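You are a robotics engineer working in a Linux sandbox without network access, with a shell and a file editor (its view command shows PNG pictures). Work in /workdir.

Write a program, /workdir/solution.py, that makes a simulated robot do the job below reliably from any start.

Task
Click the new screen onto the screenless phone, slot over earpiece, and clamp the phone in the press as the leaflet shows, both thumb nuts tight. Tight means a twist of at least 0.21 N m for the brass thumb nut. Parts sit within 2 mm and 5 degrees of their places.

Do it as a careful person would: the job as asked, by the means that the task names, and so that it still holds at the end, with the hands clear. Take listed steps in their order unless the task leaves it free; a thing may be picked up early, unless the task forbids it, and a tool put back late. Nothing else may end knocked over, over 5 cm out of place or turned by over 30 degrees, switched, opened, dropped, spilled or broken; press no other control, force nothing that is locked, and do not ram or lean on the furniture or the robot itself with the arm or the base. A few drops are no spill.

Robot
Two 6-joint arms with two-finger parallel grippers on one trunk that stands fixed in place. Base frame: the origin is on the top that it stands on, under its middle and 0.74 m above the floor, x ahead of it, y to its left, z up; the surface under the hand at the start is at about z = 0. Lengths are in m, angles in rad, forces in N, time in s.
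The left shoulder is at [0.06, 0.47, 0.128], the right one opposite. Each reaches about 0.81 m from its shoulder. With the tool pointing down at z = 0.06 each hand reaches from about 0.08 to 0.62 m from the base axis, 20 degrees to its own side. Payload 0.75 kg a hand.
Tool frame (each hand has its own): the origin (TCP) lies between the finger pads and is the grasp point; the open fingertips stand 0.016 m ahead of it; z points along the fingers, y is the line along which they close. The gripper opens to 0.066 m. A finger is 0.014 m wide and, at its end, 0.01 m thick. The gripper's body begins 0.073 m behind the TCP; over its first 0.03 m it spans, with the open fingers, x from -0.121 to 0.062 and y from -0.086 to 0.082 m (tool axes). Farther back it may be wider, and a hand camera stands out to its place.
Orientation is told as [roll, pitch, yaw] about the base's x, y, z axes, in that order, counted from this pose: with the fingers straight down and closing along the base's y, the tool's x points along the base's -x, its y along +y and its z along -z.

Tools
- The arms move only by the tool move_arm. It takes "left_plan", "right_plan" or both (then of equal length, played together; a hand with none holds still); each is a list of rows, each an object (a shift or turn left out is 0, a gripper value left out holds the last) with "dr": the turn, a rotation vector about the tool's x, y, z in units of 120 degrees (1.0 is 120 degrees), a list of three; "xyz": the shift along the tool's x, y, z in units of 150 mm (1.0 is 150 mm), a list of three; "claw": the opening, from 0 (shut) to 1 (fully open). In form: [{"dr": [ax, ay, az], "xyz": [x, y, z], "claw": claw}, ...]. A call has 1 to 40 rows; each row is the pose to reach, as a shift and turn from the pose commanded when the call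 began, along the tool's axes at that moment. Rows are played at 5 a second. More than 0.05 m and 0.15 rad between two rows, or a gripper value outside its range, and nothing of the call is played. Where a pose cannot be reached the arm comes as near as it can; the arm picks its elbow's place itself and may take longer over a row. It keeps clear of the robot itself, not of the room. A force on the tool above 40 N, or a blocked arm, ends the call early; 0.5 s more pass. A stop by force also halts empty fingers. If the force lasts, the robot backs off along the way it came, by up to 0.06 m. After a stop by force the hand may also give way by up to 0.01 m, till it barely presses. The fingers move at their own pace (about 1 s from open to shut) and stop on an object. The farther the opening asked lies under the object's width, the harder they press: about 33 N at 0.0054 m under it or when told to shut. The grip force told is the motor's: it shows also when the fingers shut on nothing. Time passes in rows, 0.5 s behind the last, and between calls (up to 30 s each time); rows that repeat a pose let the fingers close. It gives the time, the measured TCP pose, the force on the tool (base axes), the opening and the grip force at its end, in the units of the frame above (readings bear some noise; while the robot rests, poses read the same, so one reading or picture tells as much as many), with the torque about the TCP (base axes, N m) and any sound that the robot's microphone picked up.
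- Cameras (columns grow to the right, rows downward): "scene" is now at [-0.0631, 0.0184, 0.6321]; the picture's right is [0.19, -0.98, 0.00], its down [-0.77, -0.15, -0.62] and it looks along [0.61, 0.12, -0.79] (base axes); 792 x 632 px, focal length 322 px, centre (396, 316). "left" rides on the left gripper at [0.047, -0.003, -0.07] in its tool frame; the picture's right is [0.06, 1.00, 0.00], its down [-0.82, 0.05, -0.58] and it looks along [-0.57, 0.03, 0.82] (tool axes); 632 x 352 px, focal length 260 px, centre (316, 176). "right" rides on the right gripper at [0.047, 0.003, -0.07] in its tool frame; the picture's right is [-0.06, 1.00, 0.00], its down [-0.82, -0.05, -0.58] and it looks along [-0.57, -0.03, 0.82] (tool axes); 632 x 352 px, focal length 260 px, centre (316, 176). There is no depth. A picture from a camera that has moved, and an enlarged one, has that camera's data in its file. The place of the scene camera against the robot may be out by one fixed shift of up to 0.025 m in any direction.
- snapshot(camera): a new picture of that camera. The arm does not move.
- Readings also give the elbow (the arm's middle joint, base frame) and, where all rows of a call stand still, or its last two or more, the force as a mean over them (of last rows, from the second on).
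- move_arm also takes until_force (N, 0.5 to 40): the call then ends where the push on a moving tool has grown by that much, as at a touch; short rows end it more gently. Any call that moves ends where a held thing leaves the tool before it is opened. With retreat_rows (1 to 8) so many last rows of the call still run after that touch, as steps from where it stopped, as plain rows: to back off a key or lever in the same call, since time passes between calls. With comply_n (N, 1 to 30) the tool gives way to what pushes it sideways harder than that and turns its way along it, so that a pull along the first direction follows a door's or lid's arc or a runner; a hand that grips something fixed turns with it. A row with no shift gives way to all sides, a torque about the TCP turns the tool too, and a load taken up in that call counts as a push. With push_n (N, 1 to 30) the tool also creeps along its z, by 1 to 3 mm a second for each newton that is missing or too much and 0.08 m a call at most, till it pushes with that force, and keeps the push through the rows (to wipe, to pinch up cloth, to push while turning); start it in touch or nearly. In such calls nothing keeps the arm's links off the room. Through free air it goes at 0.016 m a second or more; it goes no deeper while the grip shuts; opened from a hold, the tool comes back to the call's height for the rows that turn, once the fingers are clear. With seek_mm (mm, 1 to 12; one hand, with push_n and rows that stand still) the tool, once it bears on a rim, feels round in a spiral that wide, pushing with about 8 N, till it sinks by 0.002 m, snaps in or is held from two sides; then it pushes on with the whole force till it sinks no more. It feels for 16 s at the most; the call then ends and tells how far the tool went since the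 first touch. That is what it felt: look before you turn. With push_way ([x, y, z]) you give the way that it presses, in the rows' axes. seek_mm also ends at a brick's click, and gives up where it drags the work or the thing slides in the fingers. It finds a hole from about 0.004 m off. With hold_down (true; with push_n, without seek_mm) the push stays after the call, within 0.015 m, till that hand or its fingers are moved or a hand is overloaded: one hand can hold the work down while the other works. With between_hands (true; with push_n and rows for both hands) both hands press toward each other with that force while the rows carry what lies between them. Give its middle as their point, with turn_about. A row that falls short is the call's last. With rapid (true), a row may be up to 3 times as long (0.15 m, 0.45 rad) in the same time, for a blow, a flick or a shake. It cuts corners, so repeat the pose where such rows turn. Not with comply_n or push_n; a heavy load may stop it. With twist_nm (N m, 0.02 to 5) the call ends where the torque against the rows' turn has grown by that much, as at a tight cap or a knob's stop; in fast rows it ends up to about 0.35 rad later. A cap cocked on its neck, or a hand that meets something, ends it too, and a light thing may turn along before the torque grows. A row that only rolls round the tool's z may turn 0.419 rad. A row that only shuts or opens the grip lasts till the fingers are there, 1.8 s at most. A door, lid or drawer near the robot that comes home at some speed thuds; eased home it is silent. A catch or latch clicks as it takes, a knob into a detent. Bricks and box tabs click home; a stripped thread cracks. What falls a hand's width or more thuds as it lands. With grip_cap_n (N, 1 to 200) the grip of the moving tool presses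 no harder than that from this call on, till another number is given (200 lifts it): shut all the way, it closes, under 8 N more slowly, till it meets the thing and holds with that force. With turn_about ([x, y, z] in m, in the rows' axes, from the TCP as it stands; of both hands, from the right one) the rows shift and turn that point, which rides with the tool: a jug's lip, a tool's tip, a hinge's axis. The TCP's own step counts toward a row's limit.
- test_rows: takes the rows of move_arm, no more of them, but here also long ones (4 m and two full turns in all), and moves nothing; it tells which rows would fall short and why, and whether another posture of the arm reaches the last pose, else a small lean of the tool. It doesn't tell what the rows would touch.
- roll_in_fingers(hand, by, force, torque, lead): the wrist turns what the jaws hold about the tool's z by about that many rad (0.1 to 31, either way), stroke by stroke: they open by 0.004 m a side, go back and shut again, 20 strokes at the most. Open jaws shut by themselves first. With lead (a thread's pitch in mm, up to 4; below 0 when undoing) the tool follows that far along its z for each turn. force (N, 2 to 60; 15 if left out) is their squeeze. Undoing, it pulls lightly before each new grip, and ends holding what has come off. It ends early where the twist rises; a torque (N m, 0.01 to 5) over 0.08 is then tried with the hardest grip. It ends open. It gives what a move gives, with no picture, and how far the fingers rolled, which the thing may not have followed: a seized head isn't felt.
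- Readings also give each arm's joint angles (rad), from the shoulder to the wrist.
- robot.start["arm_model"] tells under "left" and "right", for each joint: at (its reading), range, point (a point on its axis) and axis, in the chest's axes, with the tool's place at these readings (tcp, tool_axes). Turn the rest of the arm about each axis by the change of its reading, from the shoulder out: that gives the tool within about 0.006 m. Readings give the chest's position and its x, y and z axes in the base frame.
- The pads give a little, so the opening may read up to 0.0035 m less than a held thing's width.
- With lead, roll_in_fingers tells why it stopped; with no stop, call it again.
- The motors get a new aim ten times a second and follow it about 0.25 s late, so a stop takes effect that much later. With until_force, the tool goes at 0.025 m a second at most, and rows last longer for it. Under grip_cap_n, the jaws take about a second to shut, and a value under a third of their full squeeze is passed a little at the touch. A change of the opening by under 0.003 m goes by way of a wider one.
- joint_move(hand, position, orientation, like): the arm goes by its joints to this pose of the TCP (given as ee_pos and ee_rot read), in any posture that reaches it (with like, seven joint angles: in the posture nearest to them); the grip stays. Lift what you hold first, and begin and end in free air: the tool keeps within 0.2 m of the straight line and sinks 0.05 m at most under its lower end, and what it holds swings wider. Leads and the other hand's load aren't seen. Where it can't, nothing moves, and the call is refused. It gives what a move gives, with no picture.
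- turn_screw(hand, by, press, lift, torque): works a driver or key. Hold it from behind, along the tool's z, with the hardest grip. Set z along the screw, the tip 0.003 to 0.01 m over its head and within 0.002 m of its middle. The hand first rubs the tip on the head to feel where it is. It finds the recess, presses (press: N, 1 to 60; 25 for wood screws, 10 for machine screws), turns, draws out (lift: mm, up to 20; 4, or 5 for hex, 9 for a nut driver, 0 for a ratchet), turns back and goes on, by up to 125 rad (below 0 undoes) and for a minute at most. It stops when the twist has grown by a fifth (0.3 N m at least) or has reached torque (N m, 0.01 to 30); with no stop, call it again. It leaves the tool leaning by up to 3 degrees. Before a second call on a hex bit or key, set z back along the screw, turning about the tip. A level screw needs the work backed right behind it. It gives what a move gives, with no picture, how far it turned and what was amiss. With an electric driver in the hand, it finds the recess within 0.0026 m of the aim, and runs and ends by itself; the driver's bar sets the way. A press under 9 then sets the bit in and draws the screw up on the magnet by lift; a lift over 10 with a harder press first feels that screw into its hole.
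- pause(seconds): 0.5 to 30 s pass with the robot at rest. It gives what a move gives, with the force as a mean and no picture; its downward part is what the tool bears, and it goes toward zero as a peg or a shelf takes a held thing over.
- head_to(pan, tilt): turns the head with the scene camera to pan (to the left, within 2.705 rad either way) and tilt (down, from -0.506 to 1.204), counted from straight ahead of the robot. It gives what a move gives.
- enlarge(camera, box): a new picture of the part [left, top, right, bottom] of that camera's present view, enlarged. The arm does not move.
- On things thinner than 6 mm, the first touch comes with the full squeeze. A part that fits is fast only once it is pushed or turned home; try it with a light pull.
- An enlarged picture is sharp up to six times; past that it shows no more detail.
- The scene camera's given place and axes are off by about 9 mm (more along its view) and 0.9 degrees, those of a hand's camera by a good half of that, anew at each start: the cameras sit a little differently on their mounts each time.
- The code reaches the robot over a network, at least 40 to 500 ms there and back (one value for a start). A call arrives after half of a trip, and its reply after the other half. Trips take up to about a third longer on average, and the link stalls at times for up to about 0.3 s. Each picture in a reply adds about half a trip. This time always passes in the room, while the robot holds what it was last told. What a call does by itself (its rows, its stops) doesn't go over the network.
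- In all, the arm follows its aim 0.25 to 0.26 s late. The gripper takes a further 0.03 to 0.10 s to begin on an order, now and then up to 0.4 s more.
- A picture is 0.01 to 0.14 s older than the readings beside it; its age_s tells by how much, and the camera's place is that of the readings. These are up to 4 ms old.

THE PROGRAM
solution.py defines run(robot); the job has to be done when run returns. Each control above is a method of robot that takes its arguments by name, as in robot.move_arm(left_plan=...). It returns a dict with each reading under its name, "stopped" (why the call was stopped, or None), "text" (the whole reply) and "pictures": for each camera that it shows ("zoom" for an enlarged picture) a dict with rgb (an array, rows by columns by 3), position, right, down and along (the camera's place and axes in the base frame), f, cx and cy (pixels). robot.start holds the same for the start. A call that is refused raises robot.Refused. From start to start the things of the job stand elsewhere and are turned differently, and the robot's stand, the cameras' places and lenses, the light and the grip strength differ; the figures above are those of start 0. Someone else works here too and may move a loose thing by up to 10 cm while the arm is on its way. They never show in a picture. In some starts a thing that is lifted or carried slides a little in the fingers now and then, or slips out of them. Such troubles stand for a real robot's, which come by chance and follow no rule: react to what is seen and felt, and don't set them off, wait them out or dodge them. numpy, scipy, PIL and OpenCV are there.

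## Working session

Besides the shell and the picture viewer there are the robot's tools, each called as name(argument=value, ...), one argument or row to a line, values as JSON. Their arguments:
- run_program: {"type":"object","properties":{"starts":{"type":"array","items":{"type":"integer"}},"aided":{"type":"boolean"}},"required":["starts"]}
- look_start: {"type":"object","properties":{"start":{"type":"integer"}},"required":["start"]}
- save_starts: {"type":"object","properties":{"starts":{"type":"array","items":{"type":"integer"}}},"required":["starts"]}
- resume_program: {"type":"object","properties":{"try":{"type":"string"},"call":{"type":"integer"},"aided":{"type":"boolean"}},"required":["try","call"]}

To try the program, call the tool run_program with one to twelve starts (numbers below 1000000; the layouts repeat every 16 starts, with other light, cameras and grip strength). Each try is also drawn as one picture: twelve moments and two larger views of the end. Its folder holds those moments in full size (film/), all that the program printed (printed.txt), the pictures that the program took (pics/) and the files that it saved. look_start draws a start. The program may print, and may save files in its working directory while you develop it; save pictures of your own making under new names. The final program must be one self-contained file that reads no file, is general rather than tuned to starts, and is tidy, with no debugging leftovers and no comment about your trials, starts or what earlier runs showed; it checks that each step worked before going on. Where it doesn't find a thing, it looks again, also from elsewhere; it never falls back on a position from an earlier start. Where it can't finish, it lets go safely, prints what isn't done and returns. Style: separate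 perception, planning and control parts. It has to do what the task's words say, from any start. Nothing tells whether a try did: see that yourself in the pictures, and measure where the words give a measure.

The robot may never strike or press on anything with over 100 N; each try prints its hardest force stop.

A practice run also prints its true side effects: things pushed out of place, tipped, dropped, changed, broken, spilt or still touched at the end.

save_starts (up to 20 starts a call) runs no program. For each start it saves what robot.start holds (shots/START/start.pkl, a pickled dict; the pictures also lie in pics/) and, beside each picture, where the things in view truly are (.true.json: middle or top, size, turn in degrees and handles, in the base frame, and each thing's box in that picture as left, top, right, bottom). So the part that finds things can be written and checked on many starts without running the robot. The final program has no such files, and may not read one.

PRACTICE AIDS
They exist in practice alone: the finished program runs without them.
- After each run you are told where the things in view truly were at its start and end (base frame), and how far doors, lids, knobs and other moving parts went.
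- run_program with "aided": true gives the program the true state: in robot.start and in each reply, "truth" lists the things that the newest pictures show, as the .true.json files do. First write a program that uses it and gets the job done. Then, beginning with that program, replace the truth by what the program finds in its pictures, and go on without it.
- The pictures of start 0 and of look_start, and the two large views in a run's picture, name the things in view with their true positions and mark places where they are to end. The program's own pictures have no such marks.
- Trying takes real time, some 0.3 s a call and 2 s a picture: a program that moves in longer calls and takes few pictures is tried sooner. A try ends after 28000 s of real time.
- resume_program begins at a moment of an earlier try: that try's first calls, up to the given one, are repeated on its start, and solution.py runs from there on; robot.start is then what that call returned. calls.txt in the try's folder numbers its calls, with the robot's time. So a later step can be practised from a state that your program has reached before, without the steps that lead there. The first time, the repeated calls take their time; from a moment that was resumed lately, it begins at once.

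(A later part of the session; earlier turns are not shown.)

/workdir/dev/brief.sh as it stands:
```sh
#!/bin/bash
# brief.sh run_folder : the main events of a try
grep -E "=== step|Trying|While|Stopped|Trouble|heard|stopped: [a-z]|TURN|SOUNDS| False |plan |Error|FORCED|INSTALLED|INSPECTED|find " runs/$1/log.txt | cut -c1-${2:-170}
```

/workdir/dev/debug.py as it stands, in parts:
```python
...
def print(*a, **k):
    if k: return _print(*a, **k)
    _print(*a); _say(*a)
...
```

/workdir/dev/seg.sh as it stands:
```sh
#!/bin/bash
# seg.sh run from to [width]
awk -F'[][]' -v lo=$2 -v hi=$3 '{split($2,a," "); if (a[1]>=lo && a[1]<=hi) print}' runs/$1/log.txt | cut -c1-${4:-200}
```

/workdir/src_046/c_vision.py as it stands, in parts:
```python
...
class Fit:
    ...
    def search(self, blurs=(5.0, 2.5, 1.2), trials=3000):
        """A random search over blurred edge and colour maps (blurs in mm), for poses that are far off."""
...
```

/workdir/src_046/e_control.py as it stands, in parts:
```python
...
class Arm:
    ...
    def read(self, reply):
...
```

run_program(
  starts=[232,236,239,243,230,231,233,234,235,237],
)

```text
start 232: the program ran to its end; ended at 738 s after 484 calls; force stops 0; side effects: none; picture: runs/046_start232/film.png
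truly, at the start (base frame, m): green phone mould middle [0.155, 0.051, 0.006], turned 80.0 degrees; screenless pink phone middle [0.154, -0.228, 0.018], turned -100.0 degrees; black press pad middle [0.268, 0.329, 0.018], turned -89.0 degrees; red pressure plate middle [0.35, 0.33, 0.019], turned -89.0 degrees; new white screen middle [0.238, -0.243, 0.015], turned -100.0 degrees; brass thumb nut middle [0.391, -0.007, 0.008], turned -86.0 degrees; brass thumb nut middle [0.43, 0.07, 0.008], turned -136.0 degrees; grey press mat middle [0.266, 0.329, 0.007], turned -89.0 degrees; grey screen mat middle [0.227, -0.263, 0.007], turned -100.0 degrees; screen press leaflet middle [0.602, -0.057, 0.133], turned -87.0 degrees
truly, at the end (base frame, m): green phone mould middle [0.27, 0.009, 0.02], turned 90.0 degrees; screenless pink phone middle [0.269, 0.009, 0.025], turned -90.0 degrees; black press pad middle [0.27, 0.011, 0.033], turned -90.0 degrees; red pressure plate middle [0.271, 0.01, 0.042], turned -90.0 degrees; new white screen middle [0.269, 0.009, 0.028], turned -90.0 degrees; brass thumb nut middle [0.27, -0.074, 0.055], turned -179.0 degrees; brass thumb nut middle [0.27, 0.094, 0.055], turned 174.0 degrees; grey press mat middle [0.266, 0.329, 0.007], turned -89.0 degrees; grey screen mat middle [0.227, -0.263, 0.007], turned -100.0 degrees
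The screen is on and clamped. The nuts withstood 0.35 and 0.42 N m.
SOUNDS ['snap'] calls 484 real 1571

start 236: the program ran to its end; ended at 724 s after 460 calls; force stops 0; side effects: none; picture: runs/046_start236/film.png
truly, at the start (base frame, m): green phone mould middle [0.182, 0.28, 0.014], turned 62.0 degrees; screenless pink phone middle [0.221, -0.282, 0.018], turned -62.0 degrees; black press pad middle [0.318, 0.263, 0.018], turned -107.0 degrees; red pressure plate middle [0.397, 0.239, 0.019], turned -107.0 degrees; new white screen middle [0.297, -0.242, 0.015], turned -62.0 degrees; brass thumb nut middle [0.414, -0.282, 0.012], turned 45.0 degrees; brass thumb nut middle [0.31, -0.342, 0.012], turned 93.0 degrees; grey screen mat middle [0.301, -0.265, 0.007], turned -62.0 degrees; grey press mat middle [0.316, 0.264, 0.007], turned -107.0 degrees; screen press leaflet middle [0.61, 0.027, 0.133], turned -90.0 degrees
truly, at the end (base frame, m): green phone mould middle [0.27, 0.009, 0.02], turned 90.0 degrees; screenless pink phone middle [0.269, 0.009, 0.025], turned -90.0 degrees; black press pad middle [0.27, 0.01, 0.033], turned -90.0 degrees; red pressure plate middle [0.271, 0.01, 0.042], turned -90.0 degrees; new white screen middle [0.269, 0.009, 0.029], turned -90.0 degrees; brass thumb nut middle [0.27, 0.094, 0.055], turned 17.0 degrees; brass thumb nut middle [0.27, -0.074, 0.055], turned 44.0 degrees; grey screen mat middle [0.301, -0.265, 0.007], turned -62.0 degrees; grey press mat middle [0.316, 0.264, 0.007], turned -107.0 degrees
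Trying again: the nut is not to be seen in the hand.
The screen is on and clamped. The nuts withstood 0.39 and 0.46 N m.
SOUNDS ['snap'] calls 460 real 1534

start 239: the program ran to its end; ended at 794 s after 387 calls; force stops 0; side effects: none; picture: runs/046_start239/film.png
truly, at the start (base frame, m): green phone mould middle [0.186, 0.314, 0.015], turned -145.0 degrees; screenless pink phone middle [0.169, -0.194, 0.018], turned -107.0 degrees; black press pad middle [0.335, 0.364, 0.018], turned -84.0 degrees; red pressure plate middle [0.416, 0.372, 0.019], turned -84.0 degrees; new white screen middle [0.251, -0.219, 0.015], turned -107.0 degrees; brass thumb nut middle [0.422, 0.161, 0.008], turned 38.0 degrees; brass thumb nut middle [0.15, -0.293, 0.012], turned 35.0 degrees; grey press mat middle [0.333, 0.364, 0.007], turned -84.0 degrees; grey screen mat middle [0.237, -0.237, 0.007], turned -107.0 degrees; screen press leaflet middle [0.587, -0.042, 0.133], turned -98.0 degrees
truly, at the end (base frame, m): green phone mould middle [0.32, 0.06, 0.02], turned -90.0 degrees; screenless pink phone middle [0.321, 0.06, 0.025], turned -90.0 degrees; black press pad middle [0.32, 0.06, 0.033], turned -90.0 degrees; red pressure plate middle [0.32, 0.061, 0.042], turned -90.0 degrees; new white screen middle [0.321, 0.06, 0.028], turned -90.0 degrees; brass thumb nut middle [0.32, 0.144, 0.055], turned -9.0 degrees; brass thumb nut middle [0.32, -0.024, 0.055], turned 8.0 degrees; grey press mat middle [0.333, 0.364, 0.007], turned -84.0 degrees; grey screen mat middle [0.237, -0.237, 0.007], turned -107.0 degrees
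The screen is on and clamped. The nuts withstood 0.35 and 0.38 N m.
SOUNDS ['snap', 'pop', 'snap'] calls 387 real 1569

start 243: the program ran to its end; ended at 821 s after 451 calls; force stops 2, the hardest at 40 N; side effects: none; picture: runs/046_start243/film.png
truly, at the start (base frame, m): green phone mould middle [0.075, 0.223, 0.006], turned -112.0 degrees; screenless pink phone middle [0.271, -0.11, 0.018], turned -95.0 degrees; black press pad middle [0.392, 0.443, 0.018], turned -90.0 degrees; red pressure plate middle [0.474, 0.443, 0.019], turned -90.0 degrees; new white screen middle [0.357, -0.116, 0.015], turned -95.0 degrees; brass thumb nut middle [0.113, 0.078, 0.008], turned -27.0 degrees; brass thumb nut middle [0.351, -0.217, 0.012], turned -169.0 degrees; grey screen mat middle [0.347, -0.138, 0.007], turned -95.0 degrees; grey press mat middle [0.39, 0.443, 0.007], turned -90.0 degrees; screen press leaflet middle [0.636, 0.201, 0.133], turned -91.0 degrees
truly, at the end (base frame, m): green phone mould middle [0.321, 0.159, 0.02], turned -90.0 degrees; screenless pink phone middle [0.321, 0.159, 0.025], turned -90.0 degrees; black press pad middle [0.32, 0.159, 0.033], turned -90.0 degrees; red pressure plate middle [0.32, 0.16, 0.042], turned -90.0 degrees; brass thumb nut middle [0.32, 0.244, 0.055], turned -44.0 degrees; brass thumb nut middle [0.32, 0.076, 0.055], turned 125.0 degrees; grey press mat middle [0.39, 0.443, 0.007], turned -90.0 degrees; grey screen mat middle [0.347, -0.138, 0.007], turned -95.0 degrees; screen press leaflet middle [0.636, 0.201, 0.133], turned -91.0 degrees
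Trying again: the left arm was stopped in row 1 (left hand): the force on the tool passed its limit at 40 N (the readings are from after the stop).
Trying again: the left arm was stopped in row 1 (left hand): the force on the tool passed its limit at 40 N (the readings are from after the stop).
The screen is on and clamped. The nuts withstood 0.35 and 0.38 N m.
SOUNDS ['snap', 'pop', 'snap'] calls 451 real 1709

start 230: the program ran to its end; ended at 638 s after 381 calls; force stops 0; side effects: none; picture: runs/046_start230/film.png
truly, at the start (base frame, m): green phone mould middle [0.283, 0.144, 0.014], turned -180.0 degrees; screenless pink phone middle [0.211, -0.224, 0.018], turned -112.0 degrees; black press pad middle [0.353, 0.338, 0.018], turned -104.0 degrees; red pressure plate middle [0.433, 0.319, 0.019], turned -104.0 degrees; new white screen middle [0.291, -0.256, 0.015], turned -112.0 degrees; brass thumb nut middle [0.511, -0.029, 0.008], turned 33.0 degrees; brass thumb nut middle [0.442, 0.045, 0.008], turned -119.0 degrees; grey press mat middle [0.351, 0.339, 0.007], turned -104.0 degrees; grey screen mat middle [0.275, -0.274, 0.007], turned -112.0 degrees; screen press leaflet middle [0.657, -0.039, 0.133], turned -89.0 degrees
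truly, at the end (base frame, m): green phone mould middle [0.32, 0.009, 0.02], turned 90.0 degrees; screenless pink phone middle [0.32, 0.009, 0.025], turned -90.0 degrees; black press pad middle [0.321, 0.01, 0.033], turned -90.0 degrees; red pressure plate middle [0.321, 0.01, 0.042], turned -90.0 degrees; new white screen middle [0.32, 0.009, 0.028], turned -90.0 degrees; brass thumb nut middle [0.32, -0.074, 0.055], turned -10.0 degrees; brass thumb nut middle [0.32, 0.094, 0.055], turned 154.0 degrees; grey press mat middle [0.351, 0.339, 0.007], turned -104.0 degrees; grey screen mat middle [0.275, -0.274, 0.007], turned -112.0 degrees
The screen is on and clamped. The nuts withstood 0.32 and 0.37 N m.
SOUNDS ['snap'] calls 381 real 1340

start 231: the program ran to its end; ended at 854 s after 435 calls; force stops 0; side effects: none; picture: runs/046_start231/film.png
truly, at the start (base frame, m): green phone mould middle [0.155, 0.086, 0.009], turned 81.0 degrees; screenless pink phone middle [0.251, -0.288, 0.018], turned -82.0 degrees; black press pad middle [0.265, 0.285, 0.018], turned -76.0 degrees; red pressure plate middle [0.345, 0.305, 0.019], turned -76.0 degrees; new white screen middle [0.336, -0.276, 0.015], turned -82.0 degrees; brass thumb nut middle [0.154, -0.057, 0.008], turned -56.0 degrees; brass thumb nut middle [0.425, -0.017, 0.008], turned 54.0 degrees; grey press mat middle [0.263, 0.284, 0.007], turned -76.0 degrees; grey screen mat middle [0.331, -0.299, 0.007], turned -82.0 degrees; screen press leaflet middle [0.61, -0.057, 0.133], turned -86.0 degrees
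truly, at the end (base frame, m): green phone mould middle [0.319, 0.009, 0.02], turned 90.0 degrees; screenless pink phone middle [0.32, 0.009, 0.025], turned -90.0 degrees; black press pad middle [0.32, 0.009, 0.033], turned -90.0 degrees; red pressure plate middle [0.32, 0.009, 0.042], turned -90.0 degrees; new white screen middle [0.32, 0.009, 0.028], turned -90.0 degrees; brass thumb nut middle [0.32, 0.094, 0.055], turned -143.0 degrees; brass thumb nut middle [0.32, -0.074, 0.055], turned -9.0 degrees; grey screen mat middle [0.331, -0.299, 0.007], turned -82.0 degrees; grey press mat middle [0.263, 0.284, 0.007], turned -76.0 degrees
The screen is on and clamped. The nuts withstood 0.37 and 0.37 N m.
SOUNDS ['snap', 'pop', 'snap'] calls 435 real 1690

start 233: the program ran to its end; ended at 731 s after 421 calls; force stops 0; side effects: none; picture: runs/046_start233/film.png
truly, at the start (base frame, m): green phone mould middle [0.208, 0.275, 0.014], turned 35.0 degrees; screenless pink phone middle [0.2, -0.3, 0.018], turned -102.0 degrees; black press pad middle [0.367, 0.248, 0.018], turned -97.0 degrees; red pressure plate middle [0.449, 0.239, 0.019], turned -97.0 degrees; new white screen middle [0.284, -0.318, 0.015], turned -102.0 degrees; brass thumb nut middle [0.194, -0.404, 0.012], turned 74.0 degrees; brass thumb nut middle [0.225, -0.118, 0.008], turned 58.0 degrees; grey press mat middle [0.365, 0.248, 0.007], turned -97.0 degrees; grey screen mat middle [0.271, -0.338, 0.007], turned -102.0 degrees; screen press leaflet middle [0.641, 0.045, 0.133], turned -83.0 degrees
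truly, at the end (base frame, m): green phone mould middle [0.32, -0.041, 0.02], turned 90.0 degrees; screenless pink phone middle [0.32, -0.041, 0.025], turned -90.0 degrees; black press pad middle [0.321, -0.041, 0.033], turned -90.0 degrees; red pressure plate middle [0.32, -0.04, 0.042], turned -90.0 degrees; new white screen middle [0.32, -0.041, 0.028], turned -90.0 degrees; brass thumb nut middle [0.32, 0.044, 0.055], turned -91.0 degrees; brass thumb nut middle [0.32, -0.124, 0.055], turned -74.0 degrees; grey screen mat middle [0.271, -0.338, 0.007], turned -102.0 degrees; grey press mat middle [0.365, 0.248, 0.007], turned -97.0 degrees
The screen is on and clamped. The nuts withstood 0.36 and 0.36 N m.
SOUNDS ['snap'] calls 421 real 1519

start 234: the program ran to its end; ended at 1183 s after 580 calls; force stops 0; side effects: none; picture: runs/046_start234/film.png
truly, at the start (base frame, m): green phone mould middle [0.255, 0.185, 0.016], turned 4.0 degrees; screenless pink phone middle [0.169, -0.178, 0.018], turned -111.0 degrees; black press pad middle [0.347, 0.371, 0.018], turned -100.0 degrees; red pressure plate middle [0.428, 0.358, 0.019], turned -100.0 degrees; new white screen middle [0.249, -0.209, 0.015], turned -111.0 degrees; brass thumb nut middle [0.415, 0.117, 0.008], turned -27.0 degrees; brass thumb nut middle [0.426, -0.16, 0.008], turned 171.0 degrees; grey press mat middle [0.345, 0.372, 0.007], turned -100.0 degrees; grey screen mat middle [0.234, -0.227, 0.007], turned -111.0 degrees; screen press leaflet middle [0.632, 0.032, 0.133], turned -94.0 degrees
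truly, at the end (base frame, m): green phone mould middle [0.32, 0.061, 0.02], turned -90.0 degrees; screenless pink phone middle [0.32, 0.061, 0.025], turned -90.0 degrees; black press pad middle [0.32, 0.06, 0.033], turned -90.0 degrees; red pressure plate middle [0.32, 0.061, 0.042], turned -90.0 degrees; new white screen middle [0.32, 0.061, 0.028], turned -90.0 degrees; brass thumb nut middle [0.32, 0.144, 0.055], turned 169.0 degrees; brass thumb nut middle [0.32, -0.024, 0.055], turned 7.0 degrees; grey press mat middle [0.345, 0.372, 0.007], turned -100.0 degrees; grey screen mat middle [0.234, -0.227, 0.007], turned -111.0 degrees
Trying again: the left arm was stopped in row 13 (left hand): the held thing left the tool.
Trying again: the left arm was stopped in row 8 (left hand): the held thing left the tool.
Trying again: the nut is not where it was.
Trying again: the nut is not where it was.
The screen is on and clamped. The nuts withstood 0.35 and 0.38 N m.
SOUNDS ['snap'] calls 580 real 2347

start 235: the program ran to its end; ended at 683 s after 412 calls; force stops 0; side effects: none; picture: runs/046_start235/film.png
truly, at the start (base frame, m): green phone mould middle [0.345, -0.065, 0.02], turned 139.0 degrees; screenless pink phone middle [0.216, -0.298, 0.018], turned -97.0 degrees; black press pad middle [0.292, 0.269, 0.018], turned -82.0 degrees; red pressure plate middle [0.373, 0.28, 0.019], turned -82.0 degrees; new white screen middle [0.301, -0.309, 0.015], turned -97.0 degrees; brass thumb nut middle [0.442, 0.062, 0.008], turned -99.0 degrees; brass thumb nut middle [0.517, -0.26, 0.008], turned -77.0 degrees; grey press mat middle [0.29, 0.269, 0.007], turned -82.0 degrees; grey screen mat middle [0.29, -0.33, 0.007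], turned -97.0 degrees; screen press leaflet middle [0.618, 0.032, 0.133], turned -103.0 degrees
truly, at the end (base frame, m): green phone mould middle [0.319, -0.041, 0.02], turned 90.0 degrees; screenless pink phone middle [0.319, -0.041, 0.025], turned -90.0 degrees; black press pad middle [0.321, -0.04, 0.033], turned -90.0 degrees; red pressure plate middle [0.32, -0.04, 0.042], turned -90.0 degrees; new white screen middle [0.319, -0.041, 0.029], turned -90.0 degrees; brass thumb nut middle [0.32, 0.044, 0.055], turned -121.0 degrees; brass thumb nut middle [0.32, -0.124, 0.055], turned 112.0 degrees; grey screen mat middle [0.29, -0.33, 0.007], turned -97.0 degrees; grey press mat middle [0.29, 0.269, 0.007], turned -82.0 degrees
Trying again: the fingers find no room beside the mould.
The screen is on and clamped. The nuts withstood 0.44 and 0.46 N m.
SOUNDS ['snap', 'pop', 'snap', 'pop', 'snap'] calls 412 real 1422

start 237: the program ran to its end; ended at 673 s after 399 calls; force stops 0; side effects: none; picture: runs/046_start237/film.png
truly, at the start (base frame, m): green phone mould middle [0.084, 0.23, 0.015], turned -150.0 degrees; screenless pink phone middle [0.149, -0.255, 0.018], turned -76.0 degrees; black press pad middle [0.262, 0.291, 0.018], turned -105.0 degrees; red pressure plate middle [0.342, 0.27, 0.019], turned -105.0 degrees; new white screen middle [0.232, -0.234, 0.015], turned -76.0 degrees; brass thumb nut middle [0.396, 0.048, 0.008], turned -173.0 degrees; brass thumb nut middle [0.363, -0.009, 0.008], turned 33.0 degrees; screen press leaflet middle [0.573, -0.028, 0.133], turned -88.0 degrees; grey press mat middle [0.26, 0.292, 0.007], turned -105.0 degrees; grey screen mat middle [0.23, -0.257, 0.007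], turned -76.0 degrees
truly, at the end (base frame, m): green phone mould middle [0.27, 0.01, 0.02], turned -90.0 degrees; screenless pink phone middle [0.27, 0.01, 0.025], turned -90.0 degrees; black press pad middle [0.27, 0.01, 0.033], turned -90.0 degrees; red pressure plate middle [0.27, 0.009, 0.042], turned -90.0 degrees; new white screen middle [0.27, 0.01, 0.028], turned -90.0 degrees; brass thumb nut middle [0.27, 0.094, 0.055], turned 52.0 degrees; brass thumb nut middle [0.27, -0.074, 0.055], turned -48.0 degrees; grey press mat middle [0.261, 0.292, 0.007], turned -105.0 degrees; grey screen mat middle [0.23, -0.257, 0.007], turned -76.0 degrees
The screen is on and clamped. The nuts withstood 0.39 and 0.35 N m.
SOUNDS ['snap', 'pop', 'snap'] calls 399 real 1381
```

```bash
cd /workdir; dev/brief.sh 046_start243 200 | tail -42; n=$(grep -m1 "force on the tool" runs/046_start243/log.txt | cut -c2-4); dev/seg.sh 046_start243 $((n-8)) $((n+3)) 230
```

```text
[ 39  173s] Trying again: the left arm was stopped in row 1 (left hand): the force on the tool passed its limit at 40 N (the readings are from after the stop).
[ 44  189s] find mould True (74.0 223.8 -0.4 | 0.3 -0.0 68.1) f.mould:1.00/227
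[ 47  201s] plan mould ('1.65', 'left', 'grasp', '(16.0 0.0 15.8 | 0.0 0.0 0.0)', 'goal', '(320.6 160.8 14.0 | 0.0 0.0 -89.9)')
[ 47  202s] plan mould ('0.33', 'left', 'grasp', '(4.0 0.0 12.8 | 0.0 0.0 0.0)', 'goal', '(320.6 160.8 14.0 | 0.0 0.0 -89.9)')
[ 47  203s] plan mould ('0.35', 'left', 'grasp', '(4.0 0.0 12.8 | 0.0 0.0 0.0)', 'goal', '(320.6 160.8 14.0 | 0.0 0.0 -89.9)')
[ 47  203s] plan mould ('0.34', 'left', 'grasp', '(4.0 0.0 12.8 | 0.0 0.0 0.0)', 'goal', '(320.6 160.8 14.0 | 0.0 0.0 -89.9)')
[ 47  203s] plan mould ('0.34', 'left', 'grasp', '(4.0 0.0 12.8 | 0.0 0.0 0.0)', 'goal', '(320.6 160.8 14.0 | 0.0 0.0 -89.9)')
[ 56  266s] find mould True (72.4 211.3 -0.3 | 0.3 0.0 68.0) f.mould:1.00/227
[ 59  381s] plan mould ('0.94', 'left', 'grasp', '(4.0 0.0 15.8 | 0.0 0.0 0.0)', 'goal', '(320.6 160.8 14.0 | 0.0 0.0 -89.9)')
[ 83  474s] === step 2 lay the phone in the mould
[ 83  474s] plan phone ('3.32', 'left', 'grasp', '(-18.1 0.0 13.5 | 0.0 -25.0 0.0)', 'goal', '(321.4 160.3 22.0 | 0.0 0.0 -89.9)')
[104  560s] === step 3 lay the screen on the phone
[104  560s] plan screen ('5.42', 'left', 'grasp', '(-19.4 0.0 11.6 | 0.0 -30.0 0.0)', 'goal', '(321.7 160.1 28.5 | 0.0 0.0 -90.0)')
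[134  669s] === step 4 click the screen on
[139  691s]     move_arm stopped: None ['heard: snap']
[140  695s]     move_arm stopped: None ['heard: pop']
[147  718s]     move_arm stopped: None ['heard: snap']
[150  729s] === step 5 lay the pad on
[150  729s] plan pad ('0.65', 'left', 'grasp', '(4.0 0.0 12.3 | 0.0 0.0 0.0)', 'goal', '(320.6 160.8 29.5 | 0.0 0.0 -89.9)')
[173  818s] === step 6 lay the plate on
[173  818s] plan plate ('2.48', 'left', 'grasp', '(4.0 0.0 13.3 | 0.0 0.0 0.0)', 'goal', '(320.6 160.8 37.5 | 0.0 0.0 -89.9)')
[195  905s] === step 7 run the nuts down
[195  905s] plan nut None
[195  905s] plan nut ('0.06', 'left', 'grasp', '(0.0 0.0 17.8 | 0.0 0.0 0.0)', 'goal', '(320.8 76.8 55.0 | 0.0 0.0 -59.9)')
[195  905s] plan nut ('1.70', 'right', 'grasp', '(-5.4 0.0 19.9 | 0.0 -20.0 0.0)', 'goal', '(320.8 76.8 55.0 | 0.0 0.0 60.1)')
[195  905s] plan nut ('0.06', 'left', 'grasp', '(0.0 0.0 17.8 | 0.0 0.0 0.0)', 'goal', '(320.4 244.8 55.0 | 0.0 0.0 -44.9)')
[195  905s] plan nut ('1.70', 'right', 'grasp', '(-5.4 0.0 19.9 | 0.0 -20.0 0.0)', 'goal', '(320.8 76.8 55.0 | 0.0 0.0 60.1)')
[256 1149s] plan nut ('0.06', 'left', 'grasp', '(0.0 0.0 17.8 | 0.0 0.0 0.0)', 'goal', '(320.4 244.8 55.0 | 0.0 0.0 -44.9)')
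[322 1372s] === step 8 tighten the nuts
[332 1393s] TURN 1 (1.2, False) 0.02 S z 48.10
[342 1416s] TURN 0 (1.2, False) 0.05 S z 48.10
[350 1437s] TURN 1 (0.4, False) -0.01 S z 48.10
[359 1457s] TURN 0 (0.8, False) 0.01 S z 48.10
[368 1480s] TURN 1 (0.8, False) 0.01 S z 48.10
[380 1509s] TURN 0 (0.8, False) 0.05 S z 48.10
[388 1531s] TURN 1 (0.8, False) 0.07 S z 48.10
[398 1557s] TURN 0 (0.8, False) 0.11 S z 48.10
[406 1580s] TURN 1 (0.8, False) 0.14 S z 48.10
[424 1631s] TURN 0 (0.8, False) 0.35 S z 48.10
[439 1674s] TURN 1 (0.8, False) 0.35 S z 48.10
[448 1698s] TURN 0 (0.8, False) 0.38 S z 48.10
[451 1709s] SOUNDS ['snap', 'pop', 'snap'] calls 451 real 1709
[ 14   85s]     l travel/get_ready 19 rows; at (302.9 273.4 159.1 | -0.1 0.2 -90.0) lag [ 1.7  7.5 -5.  -1.1  0.9  1.8] F [3.2, -1.3, 0.4] Tz -0.01 gap 66.0
[ 15   90s] align  True {} hand moved (-0.00 0.00 0.49 | 0.13 0.01 -4.67) err (-0.00 0.00 0.49 | 0.13 0.01 -4.67)
[ 15   90s]        c.press:0.91/241 c.mould:1.00/82 c.screen:0.94/156 c.phone:0.84/222 c.nut:0.70/45
[ 15   90s] === saved state 1 at call 15
[ 15   90s] === step 1 put the mould on the studs
[ 15   90s] plan mould ('0.94', 'left', 'grasp', '(4.0 0.0 15.8 | 0.0 0.0 0.0)', 'goal', '(320.6 160.8 14.0 | 0.0 0.0 -89.9)')
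[ 16   97s]     l travel/pick 14 rows; at (72.8 218.2 77.9 | 0.0 0.2 -112.2) lag [ 6.4  1.7 -9.9 -2.1 11.7  8.3] F [-0.5, -1.6, 0.0] Tz -0.02 gap 66.0
[ 17  100s] part mould True {} hand moved (-0.88 -0.61 -0.47 | -0.22 -0.06 -0.31) err (-1.15 -0.09 -0.06 | -0.04 -0.05 -4.67)
[ 17  100s]        c.mould:0.98/105
[ 17  100s]        tip in part [ 2.38 -1.21 62.57]
[ 18  105s]     l go/pick 6 rows; at (74.4 221.2 31.9 | -0.1 0.2 -112.1) lag [-1.9 -6.2  2.1 -0.5  7.6  1.3] F [0.0, 2.0, -0.6] Tz 0.04 gap 66.0
[ 19  106s] part mould True {} hand moved (-0.17 -0.11 -0.28 | -0.05 0.04 0.11) err (-1.23 -0.11 -0.28 | -0.08 -0.01 -4.54)
[ 19  106s]        c.mould:0.98/105
[ 19  106s]        tip in part [-1.7  -0.4  16.39]
[ 20  109s]     l go/pick 5 rows; at (73.3 219.1 17.0 | 0.1 0.1 -111.9) lag [ 4.3  1.8 -0.7 -2.6 -1.  12.8] F [1.4, 0.4, -0.9] Tz 0.03 gap 66.0
[ 21  112s]     l sink/pick 5 rows; at (72.9 218.8 16.4 | 0.0 0.3 -111.9) lag [  2.5 -17.4  -2.6  -1.6   1.9   3.6] F [0.3, 6.3, 13.1] Tz -0.03 gap 66.0
[ 22  113s]     move_arm stopped: stopped in row 1 (left hand): the force on the tool passed its limit at 40 N (the readings are from after the stop); the commanded pose is now the measured one ['stopped in row 1 (left hand): the 
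[ 23  115s] Trying again: the left arm was stopped in row 1 (left hand): the force on the tool passed its limit at 40 N (the readings are from after the stop).
[ 24  117s]     l grip/back_out/install 1 rows; at (72.8 218.7 16.6 | -0.0 0.4 -111.9) lag [-0.4 -0.  -1.  -0.   1.  -0.4] F [-0.6, -0.4, 0.0] Tz -0.01 gap 66.0
[ 25  125s]     l travel/park 27 rows; at (300.2 469.0 223.1 | -0.1 -0.2 0.2) lag [ 1.8 -1.4 -9.3  2.5  8.   4.7] F [0.5, -0.1, -0.4] Tz 0.01 gap 66.0
```

View /workdir/runs/046_start243/film.png

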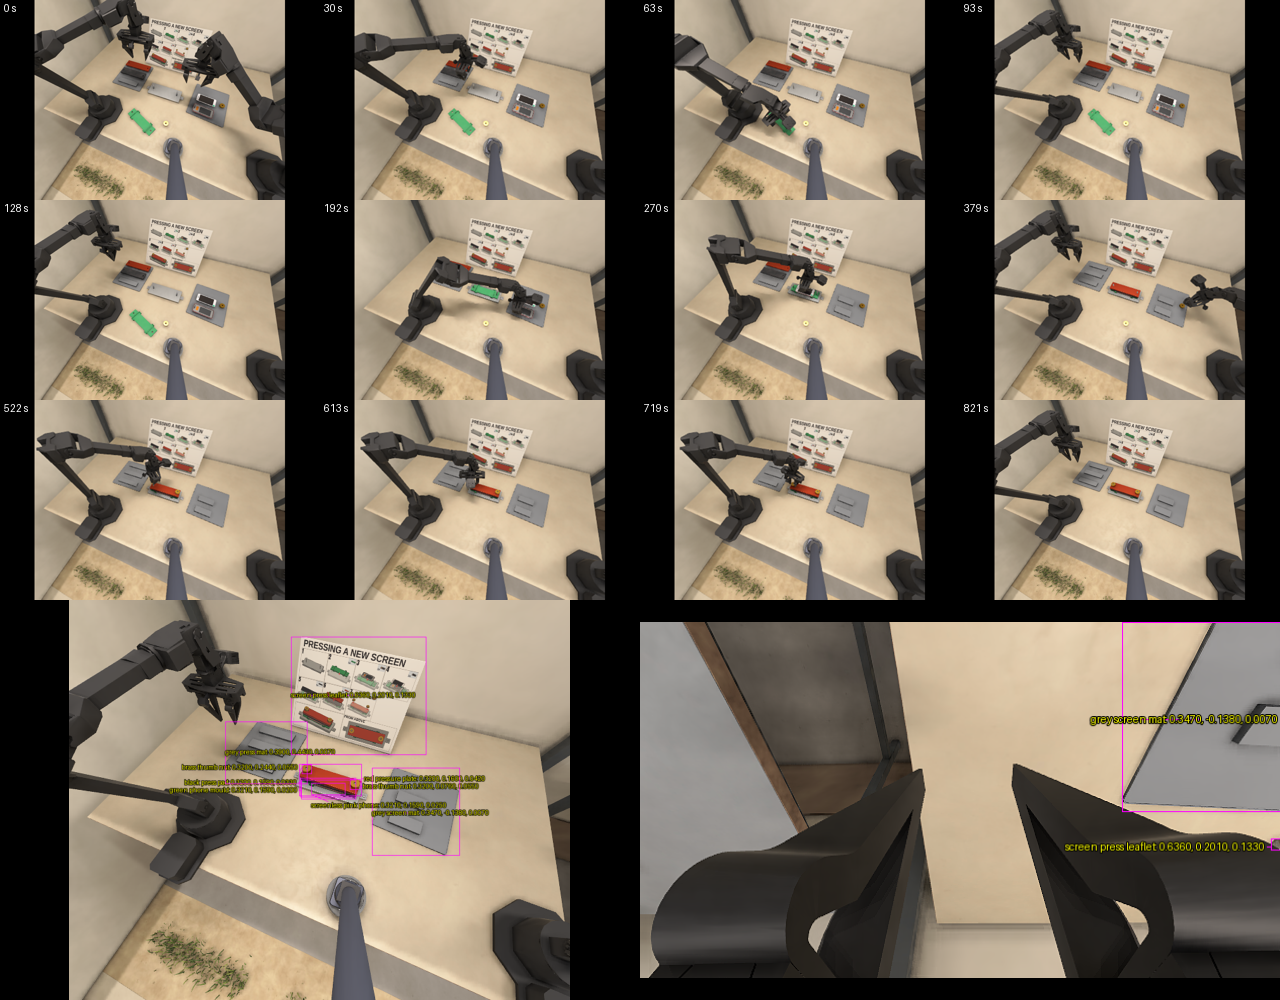

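```bash
cd /workdir && dev/seg.sh 046_start243 34 39 200 | cut -c1-200;  dev/seg.sh 046_start243 63 68 200| cut -c1-200; python3 - <<'E'
import glob,re,numpy as np
for f in sorted(glob.glob('runs/04[0-6]_*/log.txt')):
    L=open(f).read().split('\n')
    for i,l in enumerate(L):
        if 'sink/pick' in l:
            def g(l):
                m=re.search(r'(\w) \S+ .*at \((\S+) (\S+) (\S+) \| (\S+) (\S+).*lag \[(.*?)\] F \[(.*?)\].*gap (\S+)',l)
                if not m: return l[12:60]
                r=np.hypot(float(m[2])-60,abs(float(m[3]) - (470 if m[1]=='l' else -470)))
                return 'r%3.0f z%s lean%s lag%6s F[%s] gap %s'%(r,m[4],m[6],m[7].split()[1],m[8],m[9])
            print(f.split('/')[1],l[1:4],g(l),'|->',g(L[i+1]))
E
```

```text
[ 34  164s]     l go/pick 6 rows; at (75.4 226.5 30.3 | -0.0 0.2 68.2) lag [ 2.9  1.2  0.8  1.9 -5.   4.6] F [-0.7, 2.3, 1.0] Tz -0.06 gap 66.0
[ 35  165s] part mould True {} hand moved (0.28 -0.14 0.06 | -0.03 0.04 -0.01) err (0.95 -0.12 0.12 | 0.27 0.12 -4.62)
[ 35  165s]        c.mould:0.99/105
[ 35  165s]        tip in part [-1.27  0.48 14.49]
[ 36  168s]     l go/pick 5 rows; at (75.4 226.6 16.9 | -0.1 0.1 68.3) lag [ 5.2  1.5  0.3 -2.4 -4.  12. ] F [0.0, -1.5, -1.6] Tz 0.01 gap 66.0
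[ 37  170s]     l sink/pick 5 rows; at (74.8 226.7 15.9 | -0.0 -0.3 68.6) lag [  3.4 -15.4  -2.5  -1.7   2.4   9.7] F [-0.5, 8.9, 15.6] Tz 0.07 gap 65.7
[ 38  171s]     move_arm stopped: stopped in row 1 (left hand): the force on the tool passed its limit at 40 N (the readings are from after the stop); the commanded pose is now the measured one ['stop
[ 39  173s] Trying again: the left arm was stopped in row 1 (left hand): the force on the tool passed its limit at 40 N (the readings are from after the stop).
[ 63  398s] part mould True {} hand moved (0.12 0.45 -0.43 | 0.31 0.07 -0.01) err (-0.96 0.21 -0.18 | -0.04 0.06 -4.64)
[ 63  398s]        c.mould:0.98/105
[ 63  398s]        tip in part [-0.76 -0.03 14.6 ]
[ 64  402s]     l go/pick 5 rows; at (72.0 207.2 16.6 | 0.0 0.2 -111.8) lag [-2.   4.4 -2.3 -2.6  0.2  1.7] F [0.1, -1.8, 0.5] Tz 0.0 gap 65.5
[ 65  404s]     l sink/pick 5 rows; at (72.0 207.2 16.5 | -0.1 0.2 -111.8) lag [ -1.3 -19.5  -0.6   2.5   0.6  -3.1] F [0.6, 3.3, 12.3] Tz -0.05 gap 65.9
[ 66  408s]     l grip/pick/attempt 1 rows; at (71.3 207.6 16.4 | -0.2 0.2 -112.0) lag [ -0.1 -19.9   0.4   5.    1.   -6.6] F [-2.2, 5.6, 14.0] Tz 0.05 gap 51.2
[ 67  416s]     l travel/carry 13 rows; at (235.2 158.7 75.6 | -0.2 0.4 -89.9) lag [ 0.1 -0.9  8.2 -1.9 -4.4  1.8] F [-1.1, 0.4, -0.8] Tz -0.01 gap 51.2
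[ 68  419s] held mould True c.mould:0.97/99 moved (-0.13 0.23 0.24 | -0.10 -0.00 -0.06) in hand (-4.0 0.1 -16.2 | 0.1 -0.2 0.0)
040_start104  19 r434 z16.5 lean-0.0 lag -19.4 F[-1.4, 7.0, 10.1] gap 66.0 |-> r435 z16.5 lean0.0 lag  -17. F[-0.7, 2.5, 10.8] gap 51.5
040_start104 102 r520 z42.1 lean1.1 lag -16.5 F[-0.7, -0.2, 1.8] gap 66.1 |-> r520 z41.9 lean1.1 lag -17.1 F[-0.5, -2.1, 1.4] gap 59.3
040_start104 119 r507 z39.3 lean0.4 lag  -8.4 F[-2.8, 5.1, 0.4] gap 65.8 |-> r507 z39.1 lean0.4 lag  -9.1 F[-1.1, 4.7, 0.6] gap 59.2
040_start104 184 r505 z16.1 lean0.2 lag -18.5 F[-1.1, -7.5, 6.9] gap 66.1 |-> r505 z16.1 lean0.1 lag -18.7 F[-1.6, -4.7, 6.7] gap 55.2
040_start108  19 r228 z25.7 lean2.4 lag -20.9 F[-6.5, 10.1, 20.0] gap 65.8 |-> r232 z26.5 lean2.1 lag -17.2 F[0.9, 1.9, 13.5] gap 51.3
040_start113  19 r426 z16.2 lean-0.0 lag  -19. F[-0.4, 1.9, 8.8] gap 65.6 |-> r426 z16.3 lean0.2 lag -17.4 F[-1.6, 2.5, 9.2] gap 51.2
040_start113 214 r366 z19.4 lean0.3 lag -14.8 F[-1.8, -2.6, 6.0] gap 44.1 |-> r366 z19.3 lean0.4 lag -12.8 F[0.9, -2.5, 7.2] gap 28.0
040_start114  22 r469 z26.0 lean3.9 lag -20.2 F[-1.0, -6.2, 5.5] gap 65.7 |-> r472 z27.0 lean3.8 lag -17.3 F[-0.2, -4.1, 6.6] gap 51.5
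040_start115  21 r252 z16.2 lean0.5 lag -16.8 F[-0.6, 9.1, 16.7] gap 66.0 |-> r253 z16.2 lean0.8 lag -13.3 F[-0.2, 7.6, 14.1] gap 51.4
040_start115 279 r359 z14.3 lean0.7 lag  -10. F[0.5, 1.6, 0.2] gap 44.3 |-> r358 z13.7 lean0.8 lag  -8.1 F[-0.4, 2.6, 1.8] gap 28.4
040_start116  23 r289 z15.9 lean-0.0 lag -16.3 F[-1.3, 4.2, 8.8] gap 65.7 |-> r289 z15.6 lean-0.0 lag -13.5 F[-0.3, 3.0, 7.4] gap 51.1
040_start117 264 r513 z51.8 lean0.6 lag -15.6 F[-0.2, 0.6, 1.1] gap 65.8 |-> r513 z51.5 lean0.7 lag  -15. F[-0.7, -0.9, 3.5] gap 55.0
040_start117 322 r513 z49.5 lean0.8 lag -12.6 F[-1.2, -2.6, 1.1] gap 65.9 |-> r513 z48.3 lean1.0 lag  -9.2 F[-3.6, -4.0, 3.0] gap 54.6
040_start117 361 r513 z50.4 lean0.9 lag -13.5 F[-1.3, -3.2, 0.4] gap 66.0 |-> r513 z50.4 lean0.9 lag -14.4 F[-0.7, -2.5, 4.0] gap 53.9
040_start117 396 r513 z49.3 lean0.4 lag -11.6 F[-3.0, -3.9, -0.5] gap 65.8 |-> r513 z48.9 lean0.7 lag  -7.2 F[-1.3, -2.2, 4.4] gap 54.9
040_start117 467 r514 z51.9 lean1.0 lag -16.9 F[-0.9, -2.3, 0.1] gap 65.8 |-> r514 z50.7 lean1.2 lag  -14. F[-0.9, -1.3, 1.6] gap 54.8
040_start117 659 r515 z51.5 lean-0.2 lag -17.7 F[-0.2, -1.9, 1.9] gap 65.9 |-> r514 z51.4 lean-0.1 lag -16.2 F[-1.8, -4.3, 0.0] gap 55.1
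040_start117 753 r513 z46.8 lean1.1 lag  -6.3 F[-2.5, -4.8, -0.5] gap 65.2 |-> r513 z46.4 lean1.1 lag  -5.5 F[-1.8, -4.6, 1.9] gap 54.9
040_start117 840 r514 z50.8 lean0.1 lag -15.5 F[-0.3, 0.8, 1.8] gap 66.2 |-> r514 z50.3 lean-0.0 lag -15.8 F[1.0, 1.4, 5.9] gap 54.9
040_start117 871 r509 z49.0 lean0.9 lag  -9.4 F[-3.0, -3.2, 0.3] gap 65.5 |-> r509 z48.8 lean0.9 lag  -8.2 F[-1.7, -2.0, 2.7] gap 54.8
044_start105  39 r573 z17.2 lean-10.9 lag -19.5 F[-1.3, -6.3, 5.3] gap 65.9 |-> r573 z17.3 lean-10.7 lag -17.9 F[0.3, -3.4, 9.4] gap 51.9
044_start105 178 r513 z17.2 lean0.2 lag -21.9 F[-0.3, -1.4, 9.9] gap 65.8 |-> r513 z17.3 lean0.3 lag -21.3 F[0.1, 0.2, 10.1] gap 55.2
044_start106  21 r343 z29.4 lean-0.2 lag -23.5 F[-5.3, 8.3, 19.6] gap 65.9 |-> r340 z26.9 lean0.6 lag -19.3 F[-7.0, 14.3, 22.2] gap 51.7
044_start107  23 r492 z30.1 lean-0.2 lag -16.3 F[-2.8, -2.5, 7.6] gap 65.1 |-> r493 z29.9 lean-0.2 lag -15.3 F[-0.2, -1.1, 5.1] gap 51.1
044_start111  94 r494 z42.2 lean0.2 lag -16.8 F[-1.3, 2.0, 0.5] gap 65.6 |-> r494 z42.0 lean0.3 lag -15.2 F[-1.7, 2.9, 0.4] gap 58.4
044_start111 109 r508 z41.2 lean0.4 lag -14.2 F[-1.6, 2.5, 1.0] gap 66.0 |-> r508 z41.0 lean0.4 lag -12.6 F[-1.4, 3.9, 1.6] gap 58.8
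044_start111 137 r497 z40.9 lean0.2 lag -14.7 F[1.0, -1.1, 1.7] gap 65.5 |-> r497 z40.7 lean0.3 lag  -14. F[-0.5, 0.7, 3.8] gap 58.4
044_start111 152 r507 z42.2 lean0.1 lag -19.6 F[0.2, -0.1, 1.0] gap 66.1 |-> r507 z41.7 lean0.3 lag -17.7 F[0.8, 1.5, 3.4] gap 58.5
044_start118  19 r395 z26.7 lean0.1 lag -21.2 F[-4.6, 5.3, 12.4] gap 65.8 |-> r393 z24.8 lean0.6 lag -17.7 F[-5.2, 8.2, 15.7] gap 51.2
044_start118  36 r399 z26.8 lean0.2 lag -21.2 F[-1.9, 2.8, 9.9] gap 64.9 |-> r398 z25.0 lean0.6 lag -17.6 F[-1.5, 2.2, 9.5] gap 51.1
044_start119  19 r402 z16.1 lean-3.2 lag -16.2 F[-0.7, 4.7, 6.6] gap 65.7 |-> r403 z15.7 lean-3.0 lag -13.2 F[-0.7, 1.6, 8.4] gap 51.4
045_start209  31 r386 z16.0 lean0.1 lag -18.5 F[-0.5, 3.5, 11.2] gap 66.0 |-> r387 z16.0 lean0.1 lag -17.3 F[-0.9, 4.6, 10.3] gap 51.3
045_start209 222 r367 z19.5 lean0.3 lag -14.9 F[-1.9, -2.1, 7.2] gap 44.0 |-> r367 z19.2 lean0.4 lag -12.2 F[1.4, -3.6, 8.9] gap 28.3
045_start210  22 r471 z23.9 lean4.6 lag  -17. F[-0.6, -3.4, 3.6] gap 66.0 |-> r472 z24.7 lean4.5 lag -16.7 F[0.0, 0.8, 6.5] gap 51.4
045_start211  19 r248 z16.1 lean0.4 lag -16.4 F[-1.0, 7.7, 16.1] gap 66.2 |-> r249 z15.9 lean0.6 lag -12.2 F[-0.3, 7.1, 15.3] gap 51.3
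045_start212  19 r292 z16.3 lean-0.0 lag -17.9 F[-2.4, 6.3, 13.0] gap 65.2 |-> r295 z16.4 lean-0.0 lag -12.7 F[-0.5, 3.1, 9.2] gap 51.1
045_start213  19 r298 z17.5 lean-14.8 lag -14.7 F[-1.4, 6.1, 10.9] gap 65.8 |-> r298 z17.6 lean-14.8 lag  -14. F[0.6, 5.1, 11.8] gap 51.4
045_start222  35 r374 z22.4 lean-12.3 lag -15.9 F[-0.6, 1.0, 3.2] gap 65.5 |-> r373 z21.5 lean-12.0 lag -13.7 F[-1.4, 2.5, 5.8] gap 51.3
045_start222  52 r379 z22.8 lean-12.3 lag -17.1 F[-0.7, 5.0, 7.8] gap 66.0 |-> r376 z21.3 lean-11.6 lag -14.9 F[-7.3, 7.6, 15.4] gap 51.3
045_start228  19 r293 z16.1 lean-0.1 lag -17.4 F[0.2, 3.9, 9.2] gap 65.7 |-> r294 z16.1 lean-0.1 lag -15.9 F[0.3, 2.3, 11.0] gap 51.3
046_start230  19 r396 z26.0 lean0.2 lag -18.9 F[-2.5, 2.9, 9.0] gap 66.0 |-> r395 z24.2 lean0.7 lag -14.1 F[-2.4, 4.9, 11.8] gap 51.2
046_start231  19 r399 z16.0 lean1.6 lag -18.8 F[-1.4, 3.1, 7.8] gap 65.7 |-> r399 z15.8 lean1.7 lag -17.6 F[-0.5, 4.5, 7.6] gap 51.2
046_start232  19 r439 z15.7 lean0.1 lag -16.3 F[-0.2, 4.4, 6.2] gap 66.2 |-> r438 z15.7 lean0.1 lag -16.5 F[-2.2, 5.2, 7.3] gap 51.1
046_start234  22 r343 z29.4 lean-0.1 lag -25.5 F[-4.8, 7.5, 20.9] gap 66.1 |-> r339 z26.8 lean0.8 lag -20.9 F[-5.7, 11.7, 18.6] gap 51.1
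046_start235  36 r495 z31.3 lean5.0 lag -18.2 F[-5.1, -5.8, 8.5] gap 65.2 |-> r496 z31.5 lean4.9 lag -17.4 F[-3.8, -4.7, 8.7] gap 51.2
046_start236  19 r227 z24.1 lean2.3 lag -17.5 F[-4.1, 5.3, 14.0] gap 65.5 |-> r230 z24.5 lean2.2 lag -11.1 F[0.5, 3.0, 9.0] gap 51.3
046_start243  21 r252 z16.4 lean0.3 lag -17.4 F[0.3, 6.3, 13.1] gap 66.0 |->     move_arm stopped: stopped in row 1 (left han
046_start243  37 r244 z15.9 lean-0.3 lag -15.4 F[-0.5, 8.9, 15.6] gap 65.7 |->     move_arm stopped: stopped in row 1 (left han
046_start243  65 r263 z16.5 lean0.2 lag -19.5 F[0.6, 3.3, 12.3] gap 65.9 |-> r263 z16.4 lean0.2 lag -19.9 F[-2.2, 5.6, 14.0] gap 51.2
```

```bash
cd /workdir && for r in runs/04[56]_*; do grep -A1 -E "heard: .*(pop|snap)" $r/log.txt | grep -v '^--' | awk -v r=${r#runs/} '/heard/{h=$0; sub(/.*heard: /,"",h); getline; s=$0; sub(/rows; at/,"",s); sub(/lag \[[^]]*\]/,"",s); print r, h, s}' | cut -c1-190; done | grep -B1 -A1 pop
```

```text
045_start208 snap'] [ 88  996s]     l sink/press_on 5  (318.2 52.5 46.1 | -0.2 0.5 -89.5)  F [-1.9, 3.2, 9.6] Tz 0.02 gap 0.0
045_start208 pop'] [153 1239s]     l go/slide_down 6  (318.1 51.5 56.7 | 0.2 1.0 -90.2)  F [1.0, -1.7, 1.5] Tz -0.01 gap 53.9
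045_start208 snap'] [154 1242s]     l grip/let_go/place 1  (318.7 51.7 57.0 | 0.3 1.0 -90.2)  F [0.7, -1.7, -0.5] Tz 0.01 gap 61.0
--
045_start210 snap'] [100 1025s]     r sink/press_on 5  (263.3 -84.1 45.1 | 0.4 0.6 89.4)  F [-2.9, -4.5, 8.3] Tz -0.03 gap 0.1
045_start210 pop'] [386 2034s]     r roll_to/turn_on 1  (266.4 -2.7 70.3 | 0.1 0.1 17.9)  F [-1.3, -4.8, 0.4] Tz 0.04 gap 28.2
045_start210 snap'] [395 2066s]     r roll_to/turn_on 1  (263.6 -169.9 70.7 | -0.0 -0.1 49.9)  F [0.2, -0.8, -0.2] Tz 0.07 gap 28.4
--
046_start231 snap'] [ 95  505s]     l sink/press_on 5  (316.8 4.6 45.7 | -0.3 0.4 -90.4)  F [-1.2, 2.4, 9.8] Tz -0.04 gap 0.2
046_start231 pop'] [ 96  508s]     l go/press_on 6  (317.7 3.8 76.5 | 0.0 0.0 -90.4)  F [-2.1, 3.1, -1.8] Tz 0.0 gap 0.2
046_start231 snap'] [105  548s]     r sink/press_on 5  (315.3 -25.7 45.2 | 0.3 0.6 89.6)  F [-2.9, -4.1, 12.7] Tz 0.0 gap 0.0
--
046_start235 snap'] [103  467s]     r sink/press_on 5  (320.8 -39.3 46.3 | 0.1 0.4 90.9)  F [-0.9, -3.2, 8.9] Tz 0.0 gap 0.0
046_start235 pop'] [371 1312s]     r roll_to/turn_on 1  (321.9 -126.1 71.7 | -0.0 0.3 24.5)  F [1.7, 1.2, -0.1] Tz 0.06 gap 28.4
046_start235 snap'] [372 1314s]     r roll_to/turn_on 1  (322.0 -126.1 71.8 | -0.0 0.3 24.5)  F [0.1, -0.3, 0.9] Tz 0.03 gap 28.4
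046_start235 pop'] [380 1336s]     l roll_to/turn_on 1  (319.9 40.8 68.6 | -0.0 0.0 -48.3)  F [1.1, -1.7, -0.1] Tz 0.07 gap 28.6
046_start235 snap'] [381 1337s]     l grip/turn_on 1  (320.1 40.6 68.7 | -0.0 -0.0 -49.0)  F [1.0, -4.1, 0.6] Tz -0.03 gap 37.9
--
046_start237 snap'] [ 88  437s]     l sink/press_on 5  (274.0 9.8 45.1 | -0.2 0.7 -90.1)  F [-3.1, 7.4, 9.3] Tz 0.02 gap 0.0
046_start237 pop'] [320 1178s]     r roll_to/turn_on 1  (273.0 -69.7 70.8 | 0.3 -0.2 38.2)  F [0.2, 1.1, 0.8] Tz 0.05 gap 29.2
046_start237 snap'] [336 1218s]     l roll_to/turn_on 1  (274.1 97.7 69.2 | 0.1 0.1 -67.9)  F [0.7, -0.7, 0.1] Tz 0.07 gap 28.5
046_start239 snap'] [ 88  500s]     l sink/press_on 5  (317.7 49.0 44.6 | -0.1 0.4 -91.0)  F [-3.7, 5.6, 9.4] Tz 0.04 gap 0.0
046_start239 pop'] [336 1401s]     r roll_to/turn_on 1  (314.9 -30.0 68.8 | -0.2 0.3 36.4)  F [0.5, 0.0, -0.1] Tz 0.04 gap 29.1
046_start239 snap'] [337 1403s]     r grip/turn_on 1  (314.9 -30.0 68.9 | -0.3 0.4 36.0)  F [0.7, 1.6, -0.6] Tz 0.03 gap 37.9
046_start243 snap'] [139  691s]     l sink/press_on 5  (320.2 156.0 45.2 | -0.6 0.4 -89.4)  F [-1.3, 2.2, 9.3] Tz 0.02 gap 0.0
046_start243 pop'] [140  695s]     l go/press_on 5  (321.5 155.8 74.6 | -0.1 -0.0 -89.5)  F [2.1, -3.8, -0.4] Tz 0.03 gap 0.0
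046_start243 snap'] [147  718s]     l sink/press_on 5  (320.8 120.8 44.7 | -0.7 0.5 -89.8)  F [-5.0, 7.7, 15.5] Tz 0.03 gap 0.0
```

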